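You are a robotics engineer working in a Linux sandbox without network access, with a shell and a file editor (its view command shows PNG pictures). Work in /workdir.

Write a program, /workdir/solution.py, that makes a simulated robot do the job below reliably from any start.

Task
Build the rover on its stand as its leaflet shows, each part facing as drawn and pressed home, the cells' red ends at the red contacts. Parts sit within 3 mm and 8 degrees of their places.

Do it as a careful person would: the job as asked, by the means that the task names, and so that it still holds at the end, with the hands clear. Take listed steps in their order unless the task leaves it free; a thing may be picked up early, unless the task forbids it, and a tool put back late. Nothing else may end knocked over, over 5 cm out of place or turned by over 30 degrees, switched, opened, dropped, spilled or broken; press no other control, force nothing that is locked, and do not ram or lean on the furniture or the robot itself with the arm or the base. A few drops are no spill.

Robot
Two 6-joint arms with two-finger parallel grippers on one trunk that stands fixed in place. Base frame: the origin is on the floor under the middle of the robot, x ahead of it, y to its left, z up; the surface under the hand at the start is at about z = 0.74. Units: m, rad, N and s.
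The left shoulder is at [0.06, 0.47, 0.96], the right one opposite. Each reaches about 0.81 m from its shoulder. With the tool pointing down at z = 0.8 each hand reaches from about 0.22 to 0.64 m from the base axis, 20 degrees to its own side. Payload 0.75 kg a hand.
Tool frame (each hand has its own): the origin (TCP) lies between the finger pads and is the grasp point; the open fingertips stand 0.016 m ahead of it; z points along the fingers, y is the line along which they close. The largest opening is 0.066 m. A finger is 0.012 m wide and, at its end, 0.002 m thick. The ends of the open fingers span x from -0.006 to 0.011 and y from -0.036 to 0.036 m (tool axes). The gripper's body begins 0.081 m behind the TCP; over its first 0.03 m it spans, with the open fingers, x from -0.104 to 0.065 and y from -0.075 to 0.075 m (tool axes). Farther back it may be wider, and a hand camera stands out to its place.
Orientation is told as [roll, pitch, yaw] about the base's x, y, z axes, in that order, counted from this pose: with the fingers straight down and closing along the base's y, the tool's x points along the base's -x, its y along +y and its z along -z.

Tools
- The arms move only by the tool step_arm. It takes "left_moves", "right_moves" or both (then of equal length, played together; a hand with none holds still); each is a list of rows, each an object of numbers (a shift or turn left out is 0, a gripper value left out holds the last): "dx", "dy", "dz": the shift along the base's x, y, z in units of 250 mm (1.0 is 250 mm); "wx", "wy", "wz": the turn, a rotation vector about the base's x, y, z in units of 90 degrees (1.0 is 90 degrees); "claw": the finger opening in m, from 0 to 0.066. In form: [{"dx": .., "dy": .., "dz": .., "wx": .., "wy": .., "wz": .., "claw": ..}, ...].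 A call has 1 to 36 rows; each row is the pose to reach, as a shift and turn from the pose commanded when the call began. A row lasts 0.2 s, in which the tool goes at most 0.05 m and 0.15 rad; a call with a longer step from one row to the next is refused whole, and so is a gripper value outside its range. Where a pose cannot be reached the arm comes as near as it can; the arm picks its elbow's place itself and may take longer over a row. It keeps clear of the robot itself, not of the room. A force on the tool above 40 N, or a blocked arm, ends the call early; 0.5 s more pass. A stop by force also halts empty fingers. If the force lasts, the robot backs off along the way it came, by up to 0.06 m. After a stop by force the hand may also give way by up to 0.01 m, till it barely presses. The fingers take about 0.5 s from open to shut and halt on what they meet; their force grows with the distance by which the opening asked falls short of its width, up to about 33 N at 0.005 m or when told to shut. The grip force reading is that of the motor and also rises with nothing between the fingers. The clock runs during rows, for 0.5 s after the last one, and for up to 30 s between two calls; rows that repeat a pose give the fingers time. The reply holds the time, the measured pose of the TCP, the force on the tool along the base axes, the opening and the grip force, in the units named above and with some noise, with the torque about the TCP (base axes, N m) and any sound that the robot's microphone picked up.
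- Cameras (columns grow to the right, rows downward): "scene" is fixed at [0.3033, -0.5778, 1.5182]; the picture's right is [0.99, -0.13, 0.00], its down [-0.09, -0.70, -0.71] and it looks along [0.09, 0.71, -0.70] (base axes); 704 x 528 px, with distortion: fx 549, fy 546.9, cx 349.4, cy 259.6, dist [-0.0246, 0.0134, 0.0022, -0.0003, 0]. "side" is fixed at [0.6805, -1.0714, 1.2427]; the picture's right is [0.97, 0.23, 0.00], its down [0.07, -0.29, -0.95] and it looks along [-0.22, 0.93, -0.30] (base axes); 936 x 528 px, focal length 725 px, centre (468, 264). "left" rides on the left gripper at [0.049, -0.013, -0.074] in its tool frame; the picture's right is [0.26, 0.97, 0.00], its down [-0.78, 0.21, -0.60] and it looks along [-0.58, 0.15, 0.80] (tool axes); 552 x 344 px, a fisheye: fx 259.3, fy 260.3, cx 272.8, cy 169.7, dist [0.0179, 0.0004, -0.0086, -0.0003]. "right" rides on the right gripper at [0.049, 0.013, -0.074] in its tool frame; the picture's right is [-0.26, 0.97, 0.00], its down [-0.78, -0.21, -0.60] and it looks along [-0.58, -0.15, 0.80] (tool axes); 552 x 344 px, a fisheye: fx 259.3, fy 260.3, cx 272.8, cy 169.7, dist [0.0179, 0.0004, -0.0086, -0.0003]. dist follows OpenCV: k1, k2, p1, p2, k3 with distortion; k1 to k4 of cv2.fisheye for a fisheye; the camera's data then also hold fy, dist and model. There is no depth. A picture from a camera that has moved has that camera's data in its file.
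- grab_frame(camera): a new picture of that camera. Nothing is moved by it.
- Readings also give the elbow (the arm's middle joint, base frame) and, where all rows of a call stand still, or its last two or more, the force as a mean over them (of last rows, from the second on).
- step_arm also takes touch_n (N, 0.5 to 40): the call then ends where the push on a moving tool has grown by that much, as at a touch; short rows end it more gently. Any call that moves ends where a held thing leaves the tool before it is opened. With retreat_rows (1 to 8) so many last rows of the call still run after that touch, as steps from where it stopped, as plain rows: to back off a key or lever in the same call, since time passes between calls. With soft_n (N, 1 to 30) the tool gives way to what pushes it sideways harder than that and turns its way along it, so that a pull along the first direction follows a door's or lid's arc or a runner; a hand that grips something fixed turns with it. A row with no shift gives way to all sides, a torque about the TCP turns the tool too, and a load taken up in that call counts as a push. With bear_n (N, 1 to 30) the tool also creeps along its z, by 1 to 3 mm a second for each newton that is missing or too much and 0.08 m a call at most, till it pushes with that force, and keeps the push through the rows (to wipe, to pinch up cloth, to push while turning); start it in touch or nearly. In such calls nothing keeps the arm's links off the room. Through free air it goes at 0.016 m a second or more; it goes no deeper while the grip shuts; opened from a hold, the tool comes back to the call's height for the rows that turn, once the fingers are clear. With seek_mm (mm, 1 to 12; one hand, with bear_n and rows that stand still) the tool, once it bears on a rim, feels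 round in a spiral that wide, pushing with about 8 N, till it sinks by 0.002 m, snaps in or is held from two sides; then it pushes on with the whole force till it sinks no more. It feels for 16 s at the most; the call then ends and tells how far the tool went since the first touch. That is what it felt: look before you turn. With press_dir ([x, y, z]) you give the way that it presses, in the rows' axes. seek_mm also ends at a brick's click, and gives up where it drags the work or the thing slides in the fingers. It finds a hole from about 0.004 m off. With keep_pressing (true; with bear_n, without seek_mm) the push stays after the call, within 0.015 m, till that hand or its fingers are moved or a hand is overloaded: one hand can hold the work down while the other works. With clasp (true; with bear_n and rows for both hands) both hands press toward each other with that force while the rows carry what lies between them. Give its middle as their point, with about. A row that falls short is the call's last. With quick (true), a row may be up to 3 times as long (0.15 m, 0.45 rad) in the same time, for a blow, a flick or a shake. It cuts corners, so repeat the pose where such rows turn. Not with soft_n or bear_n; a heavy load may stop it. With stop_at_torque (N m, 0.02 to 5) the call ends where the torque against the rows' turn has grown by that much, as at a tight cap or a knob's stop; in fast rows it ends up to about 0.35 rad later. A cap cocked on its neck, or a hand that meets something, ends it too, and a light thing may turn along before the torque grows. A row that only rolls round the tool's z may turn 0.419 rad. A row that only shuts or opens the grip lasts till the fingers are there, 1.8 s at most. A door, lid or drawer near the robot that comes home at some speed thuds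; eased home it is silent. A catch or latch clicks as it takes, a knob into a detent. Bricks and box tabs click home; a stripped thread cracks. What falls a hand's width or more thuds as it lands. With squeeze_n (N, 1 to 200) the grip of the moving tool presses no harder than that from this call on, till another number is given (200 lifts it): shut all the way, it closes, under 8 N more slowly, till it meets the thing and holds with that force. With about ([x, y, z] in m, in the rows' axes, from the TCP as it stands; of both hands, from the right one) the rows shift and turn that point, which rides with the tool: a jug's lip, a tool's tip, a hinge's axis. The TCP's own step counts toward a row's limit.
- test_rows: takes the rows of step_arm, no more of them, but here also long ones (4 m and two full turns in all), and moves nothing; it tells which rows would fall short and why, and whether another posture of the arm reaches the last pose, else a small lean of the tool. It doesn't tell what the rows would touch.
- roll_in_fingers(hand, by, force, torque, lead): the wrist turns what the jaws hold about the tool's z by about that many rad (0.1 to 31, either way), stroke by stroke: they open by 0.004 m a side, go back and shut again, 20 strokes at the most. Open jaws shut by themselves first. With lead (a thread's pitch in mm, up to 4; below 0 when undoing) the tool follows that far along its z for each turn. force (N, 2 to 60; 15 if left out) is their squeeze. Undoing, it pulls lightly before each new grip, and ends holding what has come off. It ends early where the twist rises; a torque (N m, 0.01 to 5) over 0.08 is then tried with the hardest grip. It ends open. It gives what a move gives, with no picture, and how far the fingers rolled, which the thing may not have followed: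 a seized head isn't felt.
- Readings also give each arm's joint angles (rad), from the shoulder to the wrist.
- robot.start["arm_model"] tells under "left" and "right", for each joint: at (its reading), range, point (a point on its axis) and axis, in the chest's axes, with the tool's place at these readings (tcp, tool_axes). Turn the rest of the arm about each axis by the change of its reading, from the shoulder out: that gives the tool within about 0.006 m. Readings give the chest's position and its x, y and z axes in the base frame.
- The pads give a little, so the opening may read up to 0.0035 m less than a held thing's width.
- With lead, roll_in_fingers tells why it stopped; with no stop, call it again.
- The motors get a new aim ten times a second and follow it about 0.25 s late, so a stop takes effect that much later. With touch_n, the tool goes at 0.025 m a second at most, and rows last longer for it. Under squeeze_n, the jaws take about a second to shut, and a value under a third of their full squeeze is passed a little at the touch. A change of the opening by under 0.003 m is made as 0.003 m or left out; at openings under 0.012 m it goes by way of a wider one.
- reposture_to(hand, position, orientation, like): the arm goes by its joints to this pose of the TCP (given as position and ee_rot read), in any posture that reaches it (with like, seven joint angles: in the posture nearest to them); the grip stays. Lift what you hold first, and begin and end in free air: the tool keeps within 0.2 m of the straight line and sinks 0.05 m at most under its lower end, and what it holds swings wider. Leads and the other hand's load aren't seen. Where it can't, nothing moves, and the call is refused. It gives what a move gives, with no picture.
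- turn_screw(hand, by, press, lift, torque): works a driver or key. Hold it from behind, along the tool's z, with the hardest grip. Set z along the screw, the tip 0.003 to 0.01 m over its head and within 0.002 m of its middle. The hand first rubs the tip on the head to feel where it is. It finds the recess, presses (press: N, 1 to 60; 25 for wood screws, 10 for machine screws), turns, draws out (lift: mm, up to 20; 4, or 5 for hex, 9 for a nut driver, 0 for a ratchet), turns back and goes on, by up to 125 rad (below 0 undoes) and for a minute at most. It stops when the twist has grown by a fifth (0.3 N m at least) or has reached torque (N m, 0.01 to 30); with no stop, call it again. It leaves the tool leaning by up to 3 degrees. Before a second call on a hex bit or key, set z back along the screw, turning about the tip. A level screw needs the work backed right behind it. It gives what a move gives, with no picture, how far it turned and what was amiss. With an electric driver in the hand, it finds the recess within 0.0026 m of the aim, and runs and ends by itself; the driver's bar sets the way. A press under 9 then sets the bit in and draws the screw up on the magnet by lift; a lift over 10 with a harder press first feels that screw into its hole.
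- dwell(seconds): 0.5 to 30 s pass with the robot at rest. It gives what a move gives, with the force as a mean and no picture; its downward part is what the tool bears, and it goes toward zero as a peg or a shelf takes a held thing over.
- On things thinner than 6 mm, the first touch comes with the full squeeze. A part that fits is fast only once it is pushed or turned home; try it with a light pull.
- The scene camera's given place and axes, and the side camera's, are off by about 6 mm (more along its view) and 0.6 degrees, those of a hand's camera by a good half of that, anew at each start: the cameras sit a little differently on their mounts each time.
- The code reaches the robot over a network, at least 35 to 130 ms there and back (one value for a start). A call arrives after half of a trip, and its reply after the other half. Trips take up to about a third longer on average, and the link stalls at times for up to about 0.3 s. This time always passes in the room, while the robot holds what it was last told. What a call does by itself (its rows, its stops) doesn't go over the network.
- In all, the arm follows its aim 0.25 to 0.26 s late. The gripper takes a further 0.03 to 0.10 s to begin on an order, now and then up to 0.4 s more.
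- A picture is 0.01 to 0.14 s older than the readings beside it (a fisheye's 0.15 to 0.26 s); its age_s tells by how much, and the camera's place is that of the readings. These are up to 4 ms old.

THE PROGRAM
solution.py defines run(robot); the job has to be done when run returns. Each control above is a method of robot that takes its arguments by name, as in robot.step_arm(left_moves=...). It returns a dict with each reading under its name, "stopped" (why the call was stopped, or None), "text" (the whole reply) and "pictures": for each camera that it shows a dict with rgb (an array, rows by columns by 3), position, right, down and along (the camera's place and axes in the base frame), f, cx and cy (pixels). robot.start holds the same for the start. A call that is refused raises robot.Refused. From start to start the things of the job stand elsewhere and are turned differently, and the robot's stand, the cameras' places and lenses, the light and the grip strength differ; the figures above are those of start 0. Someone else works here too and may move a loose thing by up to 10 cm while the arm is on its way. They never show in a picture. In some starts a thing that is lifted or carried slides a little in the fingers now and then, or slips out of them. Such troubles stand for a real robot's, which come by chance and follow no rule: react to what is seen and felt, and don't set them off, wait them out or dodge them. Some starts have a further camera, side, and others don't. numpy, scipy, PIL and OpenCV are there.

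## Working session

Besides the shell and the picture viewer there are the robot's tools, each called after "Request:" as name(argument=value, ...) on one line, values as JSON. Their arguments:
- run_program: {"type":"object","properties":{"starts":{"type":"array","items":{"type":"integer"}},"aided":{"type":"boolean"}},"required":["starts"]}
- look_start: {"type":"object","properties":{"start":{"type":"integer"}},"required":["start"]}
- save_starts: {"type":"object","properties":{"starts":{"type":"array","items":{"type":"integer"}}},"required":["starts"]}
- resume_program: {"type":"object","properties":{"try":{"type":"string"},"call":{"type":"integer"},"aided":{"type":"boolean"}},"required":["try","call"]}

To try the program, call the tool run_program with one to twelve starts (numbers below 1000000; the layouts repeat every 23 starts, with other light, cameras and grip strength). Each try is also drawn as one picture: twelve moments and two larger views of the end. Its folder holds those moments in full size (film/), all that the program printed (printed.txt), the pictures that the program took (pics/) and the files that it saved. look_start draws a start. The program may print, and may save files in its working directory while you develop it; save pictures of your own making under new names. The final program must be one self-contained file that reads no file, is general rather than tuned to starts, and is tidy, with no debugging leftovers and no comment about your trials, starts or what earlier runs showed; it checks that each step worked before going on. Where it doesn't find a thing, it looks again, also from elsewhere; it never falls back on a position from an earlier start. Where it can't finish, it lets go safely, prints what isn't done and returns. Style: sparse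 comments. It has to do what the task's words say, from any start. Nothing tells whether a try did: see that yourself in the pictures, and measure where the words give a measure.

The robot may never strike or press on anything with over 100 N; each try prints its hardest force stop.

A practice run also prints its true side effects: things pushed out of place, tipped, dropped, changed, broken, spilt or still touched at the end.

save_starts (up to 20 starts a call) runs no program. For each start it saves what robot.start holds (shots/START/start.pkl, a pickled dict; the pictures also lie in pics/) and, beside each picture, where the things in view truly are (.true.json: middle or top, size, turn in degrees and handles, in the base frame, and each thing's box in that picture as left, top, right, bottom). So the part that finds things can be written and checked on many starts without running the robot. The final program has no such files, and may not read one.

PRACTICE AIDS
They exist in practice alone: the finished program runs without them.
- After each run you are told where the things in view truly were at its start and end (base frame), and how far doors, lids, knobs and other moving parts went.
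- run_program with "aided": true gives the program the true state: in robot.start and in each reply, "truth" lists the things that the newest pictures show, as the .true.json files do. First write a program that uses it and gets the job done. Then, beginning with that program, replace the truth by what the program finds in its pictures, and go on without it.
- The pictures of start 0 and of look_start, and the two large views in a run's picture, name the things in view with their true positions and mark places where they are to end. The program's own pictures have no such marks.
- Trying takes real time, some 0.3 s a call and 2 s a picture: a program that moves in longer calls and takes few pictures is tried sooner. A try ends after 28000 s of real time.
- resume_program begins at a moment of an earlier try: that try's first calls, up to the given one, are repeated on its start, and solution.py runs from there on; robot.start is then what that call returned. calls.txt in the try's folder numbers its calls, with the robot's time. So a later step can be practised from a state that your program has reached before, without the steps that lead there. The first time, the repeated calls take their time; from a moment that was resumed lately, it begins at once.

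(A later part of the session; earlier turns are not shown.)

View /workdir/tmp/a.png

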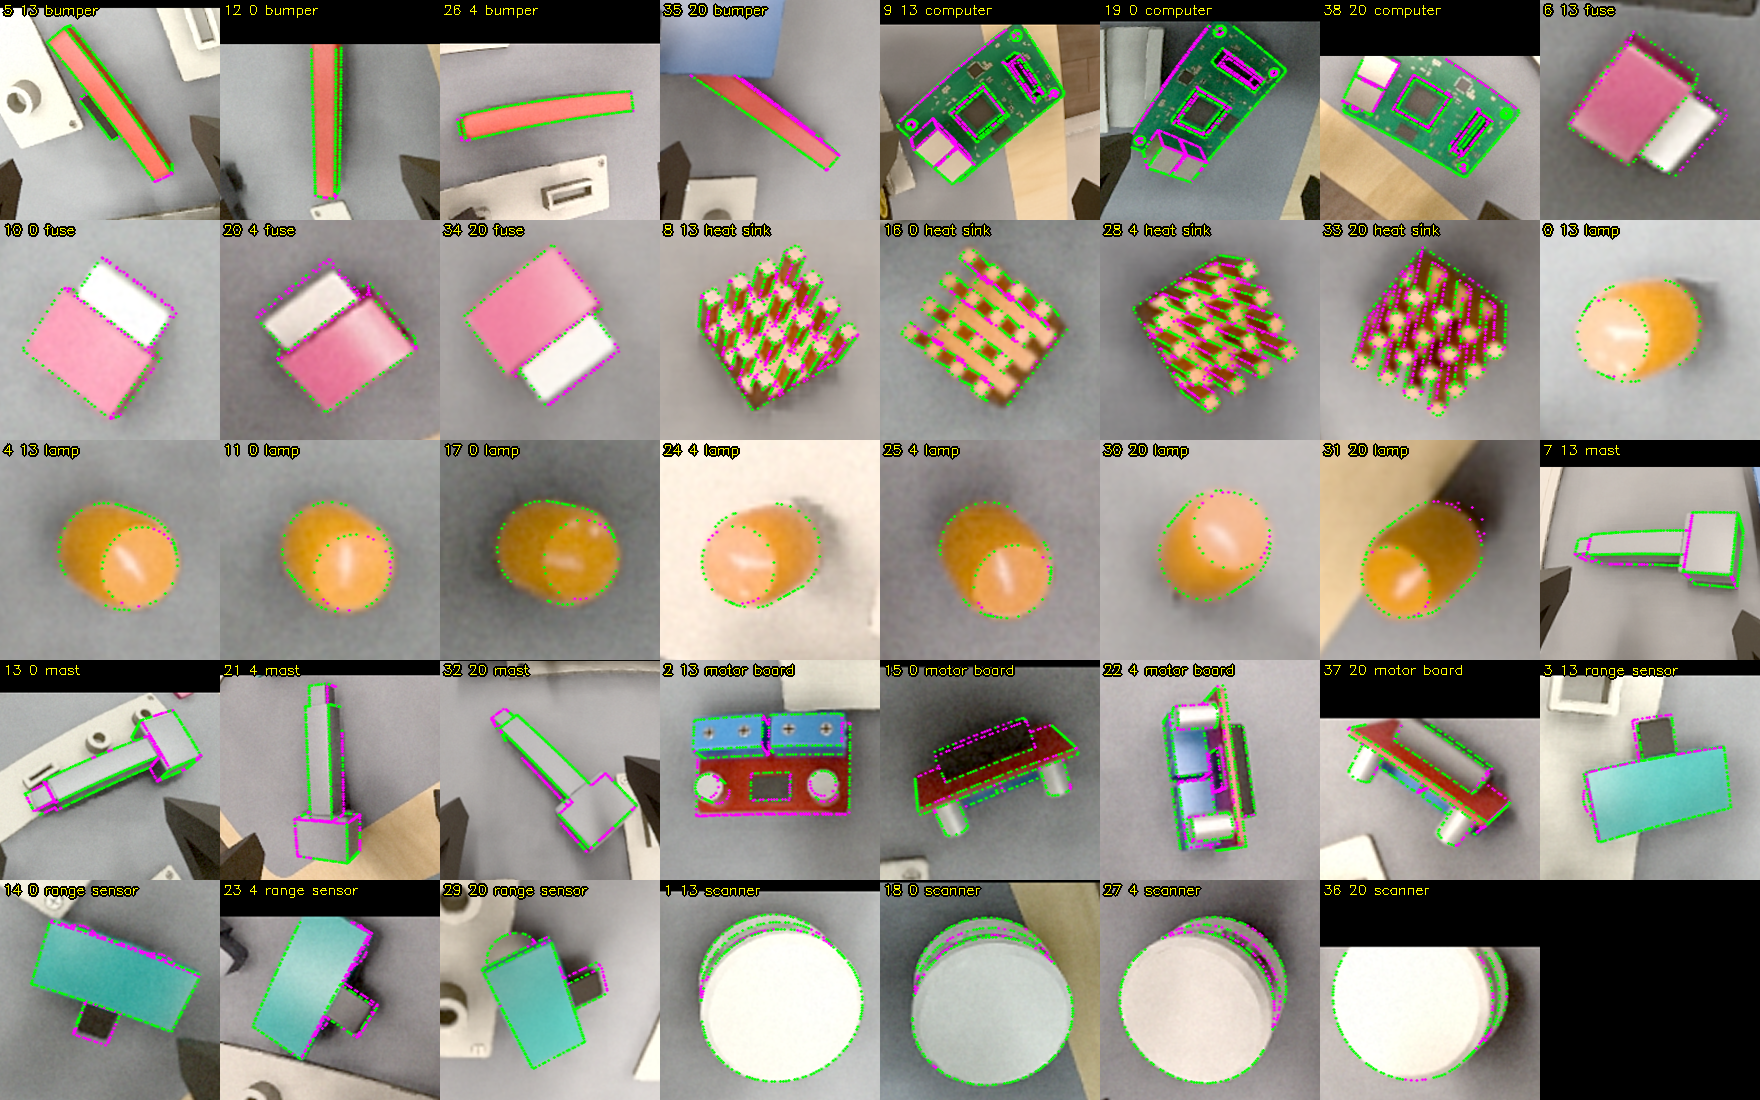

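```bash
cd /workdir; ls; wc -l src/*.py; cat V.py; cat build.py
```

```text
V.py
body.py
build.py
dev.py
lib.py
models_dev.py
pics
runs
shots
solution.py
src
start0
t_data.py
tmp
vdev.py
  249 src/a_geom.py
   15 src/a_zcolours.py
   72 src/b_kin.py
  153 src/c_models.py
  360 src/d_vis.py
  231 src/e_arm.py
  245 src/f_bench.py
  124 src/g_parts.py
 1449 total
import pickle,json,time,sys,glob,os,re
for _f in sorted(glob.glob('/workdir/src/*.py')): exec(compile(open(_f).read(),_f,'exec'))
np.set_printoptions(precision=2,suppress=True,linewidth=170)
def start(s): return pickle.load(open(f'/workdir/shots/{s}/start.pkl','rb'))
def gam(rgb,g=.65): return (255*(rgb/255.)**g).astype(np.uint8)
def overlay(p,outlines,sc=3,box=None,g=.65):
    im=cv2.resize(gam(p.rgb,g),None,fx=sc,fy=sc,interpolation=cv2.INTER_CUBIC)
    for o in outlines:
        w=getattr(o,'weights',np.ones(len(o.pixels)))
        for (u,v),a in zip(o.pixels,w): cv2.circle(im,(int(((u+.5)*sc-.5)*16),int(((v+.5)*sc-.5)*16)),13,(0,255,0) if a>.4 else (255,0,255),-1,cv2.LINE_AA,4)
    if box is not None: im=im[max(0,int(box[1]*sc)):int(box[3]*sc),max(0,int(box[0]*sc)):int(box[2]*sc)]
    return im
def around(p,shape,T,size=300,outl=None,pad=1.15,text='',draw=True):
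    X=apply(T,shape.middle); c=p.project(X)[0]; r=pad*shape.radius*p.focal[0]/np.linalg.norm(X-p.T[:3,3])+4; k=size/(2*r)
    M=np.array([[k,0,size/2-k*c[0]],[0,k,size/2-k*c[1]]]); im=cv2.warpAffine(gam(p.rgb),M,(size,size),flags=cv2.INTER_CUBIC)
    if draw:
        o=outl or Outline(p,shape,T,[b for b in p.bodies if b[0] is not shape or apart(b[1],T)[0]>8],max(1.5,5/k)); w=getattr(o,'weights',np.ones(len(o.pixels)))
        for uv,a in zip(o.pixels@M[:,:2].T+M[:,2],w): cv2.circle(im,tuple((uv*16).astype(int)),13,(0,255,0) if a>.4 else (255,0,255),-1,cv2.LINE_AA,4)
    if text: cv2.putText(im,text,(3,14),0,.45,(0,0,0),3); cv2.putText(im,text,(3,14),0,.45,(255,255,0),1)
    return im
def sheet(ims,nc,out='/workdir/tmp/a.png'):
    H=max(i.shape[0] for i in ims); W=max(i.shape[1] for i in ims)
    ims=[np.pad(i,((0,H-i.shape[0]),(0,W-i.shape[1]),(0,0))) for i in ims]
    while len(ims)%nc: ims.append(ims[0]*0)
    cv2.imwrite(out,np.vstack([np.hstack(ims[i:i+nc]) for i in range(0,len(ims),nc)])[...,::-1])
def truth0(s):
    T={}
    for f in glob.glob(f'/workdir/shots/{s%23}/pics/000_*.true.json'):
        for t in json.load(open(f))['things']: T[(t['name'],tuple(t['centre']))]=t
    return list(T.values())
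def centre(s):
    w=min([t['centre'] for t in truth0(s) if t['name']=='rover wheel'],key=lambda c:c[1])
    return np.array([w[0]*1000-93,w[1]*1000-172,740])
def ang(step): return np.array(step)*[1,1,1,57.3,57.3,57.3]
class Replay:
    def __init__(s,run):
        D=s.D=pickle.load(open(f'/workdir/runs/{run}/log.pkl','rb')); s.log=D['log']; s.n=int(run.split('start')[1]); s.c=centre(s.n); s.cal=[]
        for k,a in enumerate(D['arms']):
            c=Calibration(Chain(2*k-1,a['shoulder'],a['heading'])); S=a['sightings']; c.add(*S[0]); c.sightings=list(S[:-1]); c.add(*S[-1]); c.add(*c.sightings.pop()); s.cal.append(c)
        T=D['easel']; s.fixed=STATION+[(LEAFLET,T),(LEAFLET_FOOT,T@inv(LEAFLET_LEAN))]
        s.racked=[(CELL,pose((-114.8+40*k,160.9,4))) for k in range(2)]+[(WHEEL,pose((93.5,172+46*k,31))) for k in range(4)]
    def pic(s,i,extra=[]):
        e=s.log[i]; p=Picture(e['data']); tools=[c.predict(q)[0] for c,q in zip(s.cal,e['q'])]
        k={'left':0,'right':1}.get(e['cam']); T=s.D['scene'] if k is None else tools[k]@s.D['arms'][k]['mount']
        return p.posed(T,s.fixed+s.racked+extra+[(finger_shape(round(g) or -2),t) for g,t in zip(e['gap'],tools)])
CELL,WHEEL=Shape(cell()),Shape(wheel())
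NAMES={'rover computer':'computer','rover heat sink':'heat sink','motor board':'motor board','rover fuse':'fuse','rover lamp':'lamp','laser scanner':'scanner','camera mast':'mast','range sensor':'range sensor','rover bumper':'bumper','rover wheel':'wheel','rover cell':'cell'}
def groups(R):
    G={}
    for i,e in enumerate(R.log):
        if isinstance(e['tag'],tuple) and e['tag'][0] in NAMES: G.setdefault((NAMES[e['tag'][0]],tuple(e['tag'][1])),[]).append(i)
    return G
import sys,glob
def source(): return ''.join(open(f).read() for f in sorted(glob.glob('/workdir/src/*.py')))
if __name__=='__main__':
    s=source()
    for f in sys.argv[1:]: s+='\n\n'+open(f).read()
    open('/workdir/solution.py','w').write(s); compile(s,'solution.py','exec'); print(len(s.split('\n')),'lines')
```

```bash
cd /workdir; cat src/a_geom.py src/a_zcolours.py src/b_kin.py src/c_models.py
```

```text
import copy
import functools
import itertools

import cv2
import numpy as np
from scipy.spatial import ConvexHull
from scipy.spatial.transform import Rotation

# Lengths are in millimetres; a pose is a 4 x 4 matrix.
EX, EY, EZ = np.eye(3)
DEG = np.pi / 180
RANDOM = np.random.default_rng(0)


# ---------------------------------------------------------------- poses

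def unit(v):
    v = np.asarray(v, float)
    return v / np.maximum(np.linalg.norm(v, axis=-1, keepdims=True), 1e-12)


def rot(vector):
    return cv2.Rodrigues(np.asarray(vector, float))[0]


def rotvec(R):
    return Rotation.from_matrix(R[:3, :3]).as_rotvec()


def pose(p=(0, 0, 0), R=None):
    T = np.eye(4)
    T[:3, 3] = p
    if R is not None:
        T[:3, :3] = R
    return T


def inv(T):
    return pose(-T[:3, :3].T @ T[:3, 3], T[:3, :3].T)


def apply(T, points):
    return np.asarray(points, float) @ T[:3, :3].T + T[:3, 3]


def shifted(T, by):
    return pose(T[:3, 3] + by, T[:3, :3])


def nudged(T, step):
    """T shifted by step[:3] and turned about its own origin by step[3:]."""
    return pose(T[:3, 3] + step[:3], rot(step[3:]) @ T[:3, :3])


def between(A, B):
    """The step that nudges A to B."""
    return np.r_[B[:3, 3] - A[:3, 3], rotvec(B[:3, :3] @ A[:3, :3].T)]


def apart(A, B):
    step = between(A, B)
    return np.linalg.norm(step[:3]), np.linalg.norm(step[3:])


def swing(a, b):
    """The smallest rotation that takes direction a to b."""
    a, b = unit(a), unit(b)
    axis = np.cross(a, b)
    if np.linalg.norm(axis) < 1e-9:
        axis = np.cross(a, EX if abs(a[0]) < 0.9 else EY)
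    return rot(unit(axis) * np.arccos(np.clip(a @ b, -1, 1)))


# ---------------------------------------------------------------- solids

def rectangle(hx, hy, corner=0.0):
    if not corner:
        return np.array([(hx, hy), (-hx, hy), (-hx, -hy), (hx, -hy)], float)
    a = np.linspace(0, np.pi / 2, 5)
    arc = np.c_[hx - corner + corner * np.cos(a), hy - corner + corner * np.sin(a)]
    return np.vstack([arc * s for s in ((1, 1), (-1, 1), (-1, -1), (1, -1))])


def circle(r):
    n = 12 if r < 3.2 else 20 if r < 12 else 32
    a = np.arange(n) * 2 * np.pi / n
    return np.c_[np.cos(a), np.sin(a)] * r * (1 + (np.pi / n) ** 2 / 3)


def loft(rings, at, axis):
    points = np.vstack([np.c_[ring + at, np.full(len(ring), h)] for ring, h in rings])
    return points[:, {"z": [0, 1, 2], "y": [0, 2, 1], "x": [2, 0, 1]}[axis]]


def box(colour, at, half, span, wall=0.0, corner=0.0, axis="z"):
    """A block, or with a wall a socket; at and half are across the axis."""
    outer = loft([(rectangle(*half, corner), h) for h in span], at, axis)
    hole = loft([(rectangle(half[0] - wall, half[1] - wall), h) for h in span], at, axis) if wall else None
    return colour, outer, hole, corner, axis


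def rod(colour, at, profile, bore=0.0, axis="z"):
    """A turned piece; profile lists (radius, height)."""
    outer = loft([(circle(r), h) for r, h in profile], at, axis)
    hole = loft([(circle(bore), h) for _, h in (profile[0], profile[-1])], at, axis) if bore else None
    return colour, outer, hole, max(r for r, _ in profile), axis


def hull(points):
    """Planes of the convex hull, and its edges as (vertex, vertex, plane, plane)."""
    h = ConvexHull(points)
    planes, face = np.unique(np.round(h.equations, 4) + 0.0, axis=0, return_inverse=True)
    face = face.ravel()
    edges = [(*np.delete(h.simplices[i], k), face[i], face[j])
             for i in range(len(face)) for k, j in enumerate(h.neighbors[i])
             if i < j and planes[face[i], :3] @ planes[face[j], :3] < 0.9999]
    return planes, np.array(edges)


class Shape:
    """Convex solids, some with a hole through them, and points along their edges."""

    def __init__(self, solids, spacing=1.0):
        self.solids, self.colours, rows, vertices = [], [], [], []
        for colour, outer, hole, _, _ in solids:
            planes, bore = None, None
            for points in (outer, hole):
                if points is None:
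                    continue
                found, edges = hull(points)
                base = sum(map(len, vertices))
                vertices.append(points)
                for i, j, a, b in edges:
                    n = max(1, int(np.linalg.norm(points[i] - points[j]) / spacing))
                    rows += [(base + i, base + j, (k + 0.5) / n, *found[a, :3], *found[b, :3], len(self.solids))
                             for k in range(n)]
                if points is outer:
                    planes = found
                else:
                    bore = found[np.abs(found[:, :3] @ unit(hole[len(hole) // 2] - hole[0])) < 0.5]
            self.solids.append((planes, bore, outer))
            self.colours.append(COLOUR_NAMES.index(colour))
        self.colours = np.array(self.colours)
        self.centres = np.array([(v.min(0) + v.max(0)) / 2 for _, _, v in self.solids])
        self.halves = np.array([np.ptp(v, axis=0) / 2 for _, _, v in self.solids])
        self.radii = np.array([np.linalg.norm(v - c, axis=1).max() for (_, _, v), c in zip(self.solids, self.centres)])
        self.corners = np.array([solid[3] for solid in solids], np.float32)
        self.across = np.array([[a != solid[4] for a in "xyz"] for solid in solids], np.float32)
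        self.vertices = np.vstack(vertices)
        rows = np.array(rows)
        self.ends, self.share = rows[:, :2].astype(int), rows[:, 2:3]
        a, b = self.vertices[self.ends[:, 0]], self.vertices[self.ends[:, 1]]
        self.points, self.tangents = a + (b - a) * self.share, unit(b - a)
        self.normals = rows[:, 3:9].reshape(-1, 2, 3)
        self.owner = rows[:, 9].astype(int)
        self.sharp = (self.normals[:, 0] * self.normals[:, 1]).sum(1) < 0.7
        self.spacing = spacing
        self.lot = (np.arange(len(rows)) * 0.618034) % 1
        self.middle = (self.vertices.min(0) + self.vertices.max(0)) / 2
        self.half = np.ptp(self.vertices, axis=0) / 2
        self.radius = np.linalg.norm(self.vertices - self.middle, axis=1).max()

    def distance(self, points):
        """Distance of each point to the solids, taken as filled, rounded blocks."""
        least = np.full(len(points), np.inf, np.float32)
        points = np.ascontiguousarray(points.T, np.float32)
        for centre, half, corner, across in zip(self.centres, self.halves, self.corners, self.across):
            q = np.abs(points - centre[:, None].astype(np.float32)) - (half - corner * across)[:, None].astype(np.float32)
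            q = np.maximum(q, 0) ** 2
            least = np.minimum(least, np.maximum(np.sqrt(across @ q) - corner, 0) ** 2 + (1 - across) @ q)
        return np.sqrt(least)

    def cast(self, origin, rays):
        """Depth, solid and normal of the first hit of each ray."""
        depth, which, normal = np.full(len(rays), np.inf), np.full(len(rays), -1), np.zeros((len(rays), 3))
        to = self.centres - origin
        along = to @ rays.T
        near = along > np.sqrt(np.maximum((to * to).sum(1) - self.radii ** 2, 0))[:, None] - 1e-6
        near[(to * to).sum(1) < self.radii ** 2] = True
        for k in np.flatnonzero(near.any(1)):
            index = np.flatnonzero(near[k])
            planes, bore, _ = self.solids[k]
            t0, n0, t1, _ = self.chord(planes, origin, rays[index])
            if bore is not None:
                h0, _, h1, n1 = self.chord(bore, origin, rays[index])
                within = (h0 < t0) & (t0 < h1)
                t0 = np.where(within, h1, t0)
                n0[within] = -n1[within]
            hit = (t0 < t1) & (t0 > 0) & (t0 < depth[index])
            index = index[hit]
            depth[index], which[index], normal[index] = t0[hit], k, n0[hit]
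        return depth, which, normal

    @staticmethod
    def chord(planes, origin, rays):
        slope = rays @ planes[:, :3].T
        slope[np.abs(slope) < 1e-9] = 1e-9
        t = -(planes[:, :3] @ origin + planes[:, 3]) / slope
        entry, leave = np.where(slope < 0, t, -np.inf), np.where(slope > 0, t, np.inf)
        i, j, row = entry.argmax(1), leave.argmin(1), np.arange(len(rays))
        return entry[row, i], planes[i, :3], leave[row, j], planes[j, :3]


def cast(bodies, origin, rays):
    """Depth, colour, normal and body of the first hit among (shape, pose) pairs."""
    n = len(rays)
    depth, colour, normal, body = np.full(n, np.inf), np.full(n, -1), np.zeros((n, 3)), np.full(n, -1)
    for k, (shape, T) in enumerate(bodies):
        R = T[:3, :3]
        to = apply(T, shape.middle) - origin
        reach = to @ to - shape.radius ** 2
        index = np.flatnonzero(rays @ to > np.sqrt(reach)) if reach > 0 else np.arange(n)
        if not len(index):
            continue
        d, which, nrm = shape.cast((origin - T[:3, 3]) @ R, rays[index] @ R)
        hit = d < depth[index]
        index = index[hit]
        depth[index], colour[index], normal[index], body[index] = d[hit], shape.colours[which[hit]], nrm[hit] @ R.T, k
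    return depth, colour, normal, body




def clearance(bodies, centres, radii, most=30.0):
    """Least room between (shape, pose) pairs and each set of spheres, told up to a limit."""
    points = centres.reshape(-1, 3)
    reach = np.broadcast_to(radii, centres.shape[:-1]).ravel()
    room = np.full(len(points), most)
    low, high = points.min(0, initial=np.inf), points.max(0, initial=-np.inf)
    for shape, T in bodies:
        middle = apply(T, shape.middle)
        if np.linalg.norm(np.clip(middle, low, high) - middle) > shape.radius + most + np.max(radii):
            continue
        local = (points - T[:3, 3]) @ T[:3, :3]
        beyond = np.maximum(np.abs(local - shape.middle) - shape.half, 0)
        index = np.flatnonzero(np.einsum("ij,ij->i", beyond, beyond) <= (room.clip(0) + reach) ** 2)
        room[index] = np.minimum(room[index], shape.distance(local[index]) - reach[index])
    return room.reshape(centres.shape[:-1]).min(-1)


def sphere_gap(centres, radii, others, sizes):
    """Least room between each set of spheres and one other set."""
    room = np.empty(len(centres))
    for k in range(0, len(centres), 100):
        a = centres[k:k + 100]
        squares = (a * a).sum(2)[..., None] - 2 * a @ others.T + (others * others).sum(1)
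        room[k:k + 100] = ((np.sqrt(np.abs(squares)) - sizes).min(2) - radii).min(1)
    return room


# ---------------------------------------------------------------- colours

COLOURS = dict(blue=(25,95,175), black=(28,28,30), white=(205,200,185), red=(200,40,35), yellow=(185,160,20), green=(20,130,70),
  lime=(70,170,80), orange=(230,135,20), copper=(150,80,25), pink=(230,80,135), teal=(25,170,160), silver=(190,188,180), grey=(112,114,122),
  mat=(118,120,130), wood=(215,180,125), blind=(20,20,20))
COLOUR_NAMES = list(COLOURS)
COLOUR_RGB = np.array(list(COLOURS.values())+[(118,120,130)], float)
def _tone(rgb):
    x=rgb/np.array([118,120,130.]); m=x.mean(-1); return np.stack([np.log(m+.12),(x[...,0]-x[...,1])/(m+.25),((x[...,0]+x[...,1])/2-x[...,2])/(m+.25)],-1)
TONE_MEANS=_tone(COLOUR_RGB); TONE_SCALES=[]
for _m in TONE_MEANS:
    _C=np.diag([.35**2,.1**2,.12**2]); _C[1:,1:]+=np.outer(_m[1:],_m[1:])*.25**2; TONE_SCALES.append(np.linalg.cholesky(np.linalg.inv(_C)))
TONE_SCALES=np.array(TONE_SCALES)
# ---------------------------------------------------------------- kinematics

UPPER_ARM, FOREARM, HAND_LENGTH = np.array([59.6, 0, 300.0]), 300.0, 199.7
JOINT_RANGE = np.array([(-3.05, 3.05), (-1.81, 1.22), (0.04, 3.1), (-3.05, 3.05), (-1.83, 2.2), (-3.05, 3.05)])
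TOOL_DOWN = np.diag([-1.0, 1, -1])


def about(axis, angle):
    """Rotation matrices about a coordinate axis, for any array of angles."""
    i, j = (axis + 1) % 3, (axis + 2) % 3
    R = np.zeros(np.shape(angle) + (3, 3))
    R[..., axis, axis] = 1
    R[..., i, i] = R[..., j, j] = np.cos(angle)
    R[..., j, i] = np.sin(angle)
    R[..., i, j] = -R[..., j, i]
    return R


def poses(p, R):
    T = np.zeros(np.broadcast_shapes(np.shape(p)[:-1], np.shape(R)[:-2]) + (4, 4))
    T[..., :3, :3], T[..., :3, 3], T[..., 3, 3] = R, p, 1
    return T


class Chain:
    """One arm's six joints; side is -1 for the left arm and 1 for the right one."""

    def __init__(self, side, shoulder, heading=0.0):
        self.side, self.shoulder, self.heading = side, np.array(shoulder, float), heading

    def links(self, q):
        """Frames of the upper arm, forearm, wrist and tool; elbow and wrist points."""
        q = np.moveaxis(np.asarray(q, float), -1, 0)
        upper = about(2, self.side * q[0] + self.heading) @ about(1, q[1])
        fore = upper @ about(1, q[2])
        wrist = fore @ about(2, self.side * q[3]) @ about(1, q[4])
        elbow = self.shoulder + upper @ UPPER_ARM
        return upper, fore, wrist, wrist @ about(2, self.side * q[5]), elbow, elbow + fore[..., 2] * FOREARM

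    def forward(self, q):
        *_, R, _, wrist = self.links(q)
        return poses(wrist + R[..., 2] * HAND_LENGTH, R)

    def solve(self, T):
        """Joint angles with the elbow up, and the distance from shoulder to wrist."""
        R = T[..., :3, :3]
        w = T[..., :3, 3] - R[..., 2] * HAND_LENGTH - self.shoulder
        reach, upper = np.linalg.norm(w, axis=-1), np.linalg.norm(UPPER_ARM)
        crank = np.arctan2(UPPER_ARM[0], UPPER_ARM[2])
        bend = np.arccos(np.clip((reach ** 2 - upper ** 2 - FOREARM ** 2) / (2 * upper * FOREARM), -1, 1))
        waist = np.arctan2(w[..., 1], w[..., 0])
        lift = (np.arctan2(np.hypot(w[..., 0], w[..., 1]), w[..., 2]) - crank
                - np.arctan2(FOREARM * np.sin(bend), upper + FOREARM * np.cos(bend)))
        M = np.swapaxes(about(2, waist) @ about(1, lift + bend + crank), -1, -2) @ R
        q = [self.side * (waist - self.heading), lift, bend + crank, self.side * np.arctan2(M[..., 1, 2], M[..., 0, 2]),
             np.arccos(np.clip(M[..., 2, 2], -1, 1)), self.side * np.arctan2(M[..., 2, 1], -M[..., 2, 0])]
        return np.stack(q, -1), reach

    def jacobian(self, q):
        """How the tool is nudged by each joint."""
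        upper, fore, wrist, R, elbow, centre = self.links(q)
        axes = np.array([self.side * EZ, upper[:, 1], upper[:, 1], self.side * fore[:, 2], wrist[:, 1], self.side * R[:, 2]])
        levers = centre + R[:, 2] * HAND_LENGTH - np.array([self.shoulder, self.shoulder, elbow, centre, centre, centre])
        return np.c_[np.cross(axes, levers), axes].T


def nominal_mount(side):
    along, right = unit([-0.5768, -0.1527 * side, 0.8025]), unit([-0.256 * side, 0.9667, 0])
    down = unit(np.cross(along, right))
    return pose([48.7, 12.9 * side, -73.7], np.c_[np.cross(down, along), down, along])




# ---------------------------------------------------------------- shapes
# The world's origin is on the mat under the middle of the chassis. A part's origin is the
# middle of the end that goes in first, and its axes are the world's once it is in place.

def both(*values):
    return itertools.product(*[(-v, v) for v in values])


def chassis():
    solids = [box("blue", (0, 0), (110.0, 41.37), (54.20, 57.0), corner=2.0),
              box("black", (-55.55, 0), (9.00, 7.55), (57.0, 70.85), 1.70),
              box("black", (-81.40, 0), (3.80, 7.50), (57.0, 71.80), 1.40),
              box("black", (-104.25, 0), (5.30, 17.65), (57.0, 65.45), 2.45),
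              box("black", (63.60, -28.80), (3.55, 9.80), (57.0, 65.81), 2.30),
              rod("black", (86.60, 0), [(10.65, 57.0), (10.65, 79.90)], 7.30)]
    for side in (-1, 1):
        solids.append(rod("black", (-58.55, side * 30.75), [(6.80, 57.0), (6.80, 65.80)], 4.60))
        for x in (-30.70, 44.90):
            solids += [rod("white", (x, side * 21.90), [(2.90, 57.0), (2.90, 83.90)]),
                       rod("white", (x, side * 21.90), [(1.44, 83.90), (1.44, 87.80), (0.5, 89.80)])]
        for x in (-38.75, 52.90):
            solids.append(box("yellow", (x, side * 29.0), (17.60, 10.60), (32.40, 54.20)))
        for x in (-44.50, 59.00):
            solids += [rod("white", (x, 43.10), [(4.80, side * 39.6), (4.80, side * 46.70)], axis="y"),
                       rod("white", (x, 43.10), [(2.60, side * 46.70), (2.60, side * 57.90), (1.2, side * 60.60)], axis="y")]
    for x in (-9.80, 24.00):
        solids += [box("black", (x, 0), (12.35, 36.60), (57.0, 58.90)),
                   box("black", (x, 34.80), (5.95, 1.90), (58.90, 74.70)),
                   box("red", (x, -34.80), (5.95, 1.90), (58.90, 74.70)),
                   box("red", (x, -24.80), (6.00, 7.00), (58.90, 59.2))]
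        solids += [box("black", (x + a, b), (1.30, 2.91), (58.90, 68.70)) for a, b in both(11.00, 19.85)]
    return solids


def fixtures():
    solids = [box("white", (7.50, 0), (87.50, 40.00), (0, 4.00)),
              box("white", (7.50, 0), (70.00, 16.00), (4.00, 54.0)),
              box("white", (-96.25, 160.70), (41.95, 41.30), (0, 4.00)),
              box("white", (93.00, 239.00), (32.00, 95.00), (0, 4.00)),
              box("white", (101.00, -223.00), (25.00, 109.00), (0, 4.00)),
              box("white", (-4.00, -222.50), (18.00, 98.50), (0, 4.00)),
              box("white", (-104.50, -211.50), (13.50, 34.50), (0, 4.00)),
              box("white", (-66.00, 277.00), (30.00, 19.00), (0, 10.00))]
    return solids


def bench():
    return [box("mat", (112.5, 0), (304.5, 393.5), (-1.0, 0), corner=20.0),
            box("wood", (150, -400), (367, 833), (-30, -1.0))]


def leaflet():
    return [box("white", (0, 0), (1.5, 213.5), (0, 299.0))]


def leaflet_foot():
    return [box("white", (95.5, 0), (95.5, 213.5), (0, 2.0))]


def cell():
    return [rod("red", (0, 9.0), [(9.0, -32.5), (9.0, -20.00)], axis="y"),
            rod("lime", (0, 9.0), [(9.0, -20.00), (9.0, 32.5)], axis="y")]


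def lamp():
    return [rod("silver", (0, 0), [(4.00, 0), (4.00, 8.00)]),
            rod("orange", (0, 0), [(7.0, 8.00), (7.0, 19.00), (5.50, 23.00), (0.5, 24.0)])]


def fuse():
    return [box("silver", (0, 0), (1.00, 7.50), (0, 7.51)),
            box("pink", (0, 0), (2.50, 9.5), (7.51, 20.0))]


def computer():
    solids = [box("green", (0, 0), (44.0, 28.0), (0, 1.6), corner=2.5),
              box("black", (5.80, 0), (12.20, 12.20), (1.6, 5.60), 1.70),
              box("black", (-27.00, 0), (4.50, 14.50), (1.6, 9.60), 1.71)]
    solids += [box("silver", (35.50, y), (8.50, 7.70), (1.6, 17.0)) for y in (-8.20, 8.20)]
    return solids + [rod("silver", at, [(3.00, 1.6), (3.00, 1.7)], 1.72) for at in both(37.80, 21.90)]


def motor_board():
    solids = [box("black", (0, 0), (2.00, 12.00), (0, 7.50)),
              box("red", (0.01, 0), (12.0, 20.0), (7.50, 9.10)),
              box("black", (5.00, 0), (3.50, 5.01), (9.10, 10.30))]
    for side in (-1, 1):
        solids += [box("blue", (-7.51, side * 9.50), (4.00, 8.70), (9.10, 18.00)),
                   rod("silver", (6.00, side * 14.00), [(3.00, 9.10), (3.00, 19.0)])]
    return solids


def heat_sink():
    pins = (-8.70, -2.90, 2.90, 8.70)
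    return [box("copper", (0, 0), (10.0, 10.0), (0, 3.00))] + [
        box("copper", (x, y), (1.30, 1.30), (3.00, 16.0)) for x in pins for y in pins]


def scanner():
    return [rod("black", (0, 0), [(7.00, 0), (7.00, 10.00)]),
            rod("white", (0, 0), [(21.0, 10.00), (21.0, 20.00)]),
            rod("black", (0, 0), [(19.00, 20.00), (19.00, 28.00)]),
            rod("white", (0, 0), [(21.0, 28.00), (21.0, 34.00), (19.01, 36.0)])]


def bumper():
    return [box("black", (0, 0), (2.70, 15.00), (0, 8.00)),
            box("red", (0, 0), (6.0, 50.0), (8.00, 20.0))]


def mast():
    return [box("grey", (0, 0), (7.00, 5.50), (0, 12.00)),
            box("grey", (0, 0), (9.00, 7.01), (12.00, 78.00)),
            box("grey", (0.01, 0), (11.00, 17.0), (78.00, 102.0)),
            rod("black", (0, 90.00), [(7.02, -16.00), (7.02, -11.00)], axis="x")]


def range_sensor():
    return [box("black", (0, 0), (1.50, 5.50), (0, 12.00)),
            box("teal", (0.01, 0), (1.00, 22.5), (12.00, 32.0))] + [
        rod("silver", (y, 22.00), [(8.00, -13.00), (8.00, -1.01)], axis="x") for y in (-13.01, 13.01)]


def wheel():
    return [rod("black", (0, 0), [(26.00, -10.0), (27.0, -8.00), (27.0, 8.00), (26.00, 10.0)], 20.00, axis="y"),
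            rod("yellow", (0, 0), [(20.00, -8.01), (20.00, 8.01)], 2.70, axis="y")]


def fingers(gap, colour):
    blade = [(x, y, 16) for x in (-3.05, 6.7) for y in (-0.05, 2.15)] + [(17.7, 6.2, -36), (17.7, 25, -36), (-19, 25, -36)]
    blade += [(-28.5, 7.3, -57), (-28.5, 27.1, -57), (18.2, 7.3, -57), (18.2, 27.1, -57)]
    boss = loft([(circle(9.6), y) for y in (7.5, 26.6)], (16.8, -49.2), "y")
    root = loft([(rectangle(19.1, 9.5), z) for z in (-81, -57)], (-0.9, 17.5), "z")
    return [(colour, (np.array(points) + (0, gap / 2, 0)) * (1, side, 1), None, 0, "z")
            for side in (1, -1) for points in (blade, boss, root)]


def hand_spheres(side):
    """Centres, radii and, for the fingers, the side to which they open."""
    rows = []
    for h in (1.3, 3.6, 6.5, 10.3, 15, 21, 28.5, 38, 50, 65, 83):
        k = min(h, 58)
        r = 1.1 + 0.16 * k
        for x in np.linspace(-3.05 - 0.35 * k + r, 6.7 + 0.21 * k - r, 4 if h < 5 else 3):
            rows += [(x, s * (0.12 * k + r), 16 - h, r * 1.05 + 0.02 * h, s) for s in (-1, 1)]
    rows += [(17, s * 17, -49, 13, s) for s in (-1, 1)]
    rows += [(0, y, -99, 24, 0) for y in (-56, -28, 0, 28, 56)]
    rows += [(0, 0, -130, 40, 0), (0, 0, -165, 40, 0), (0, 0, -200, 45, 0), (-45, 0, -112, 24, 0),
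             (-80, -8, -104, 30, 0), (-80, 8, -104, 30, 0), (52, 13 * side, -86, 19, 0), (35, 13 * side, -110, 20, 0)]
    rows = np.array(rows)
    return rows[:, :3], rows[:, 3], rows[:, 4]
```

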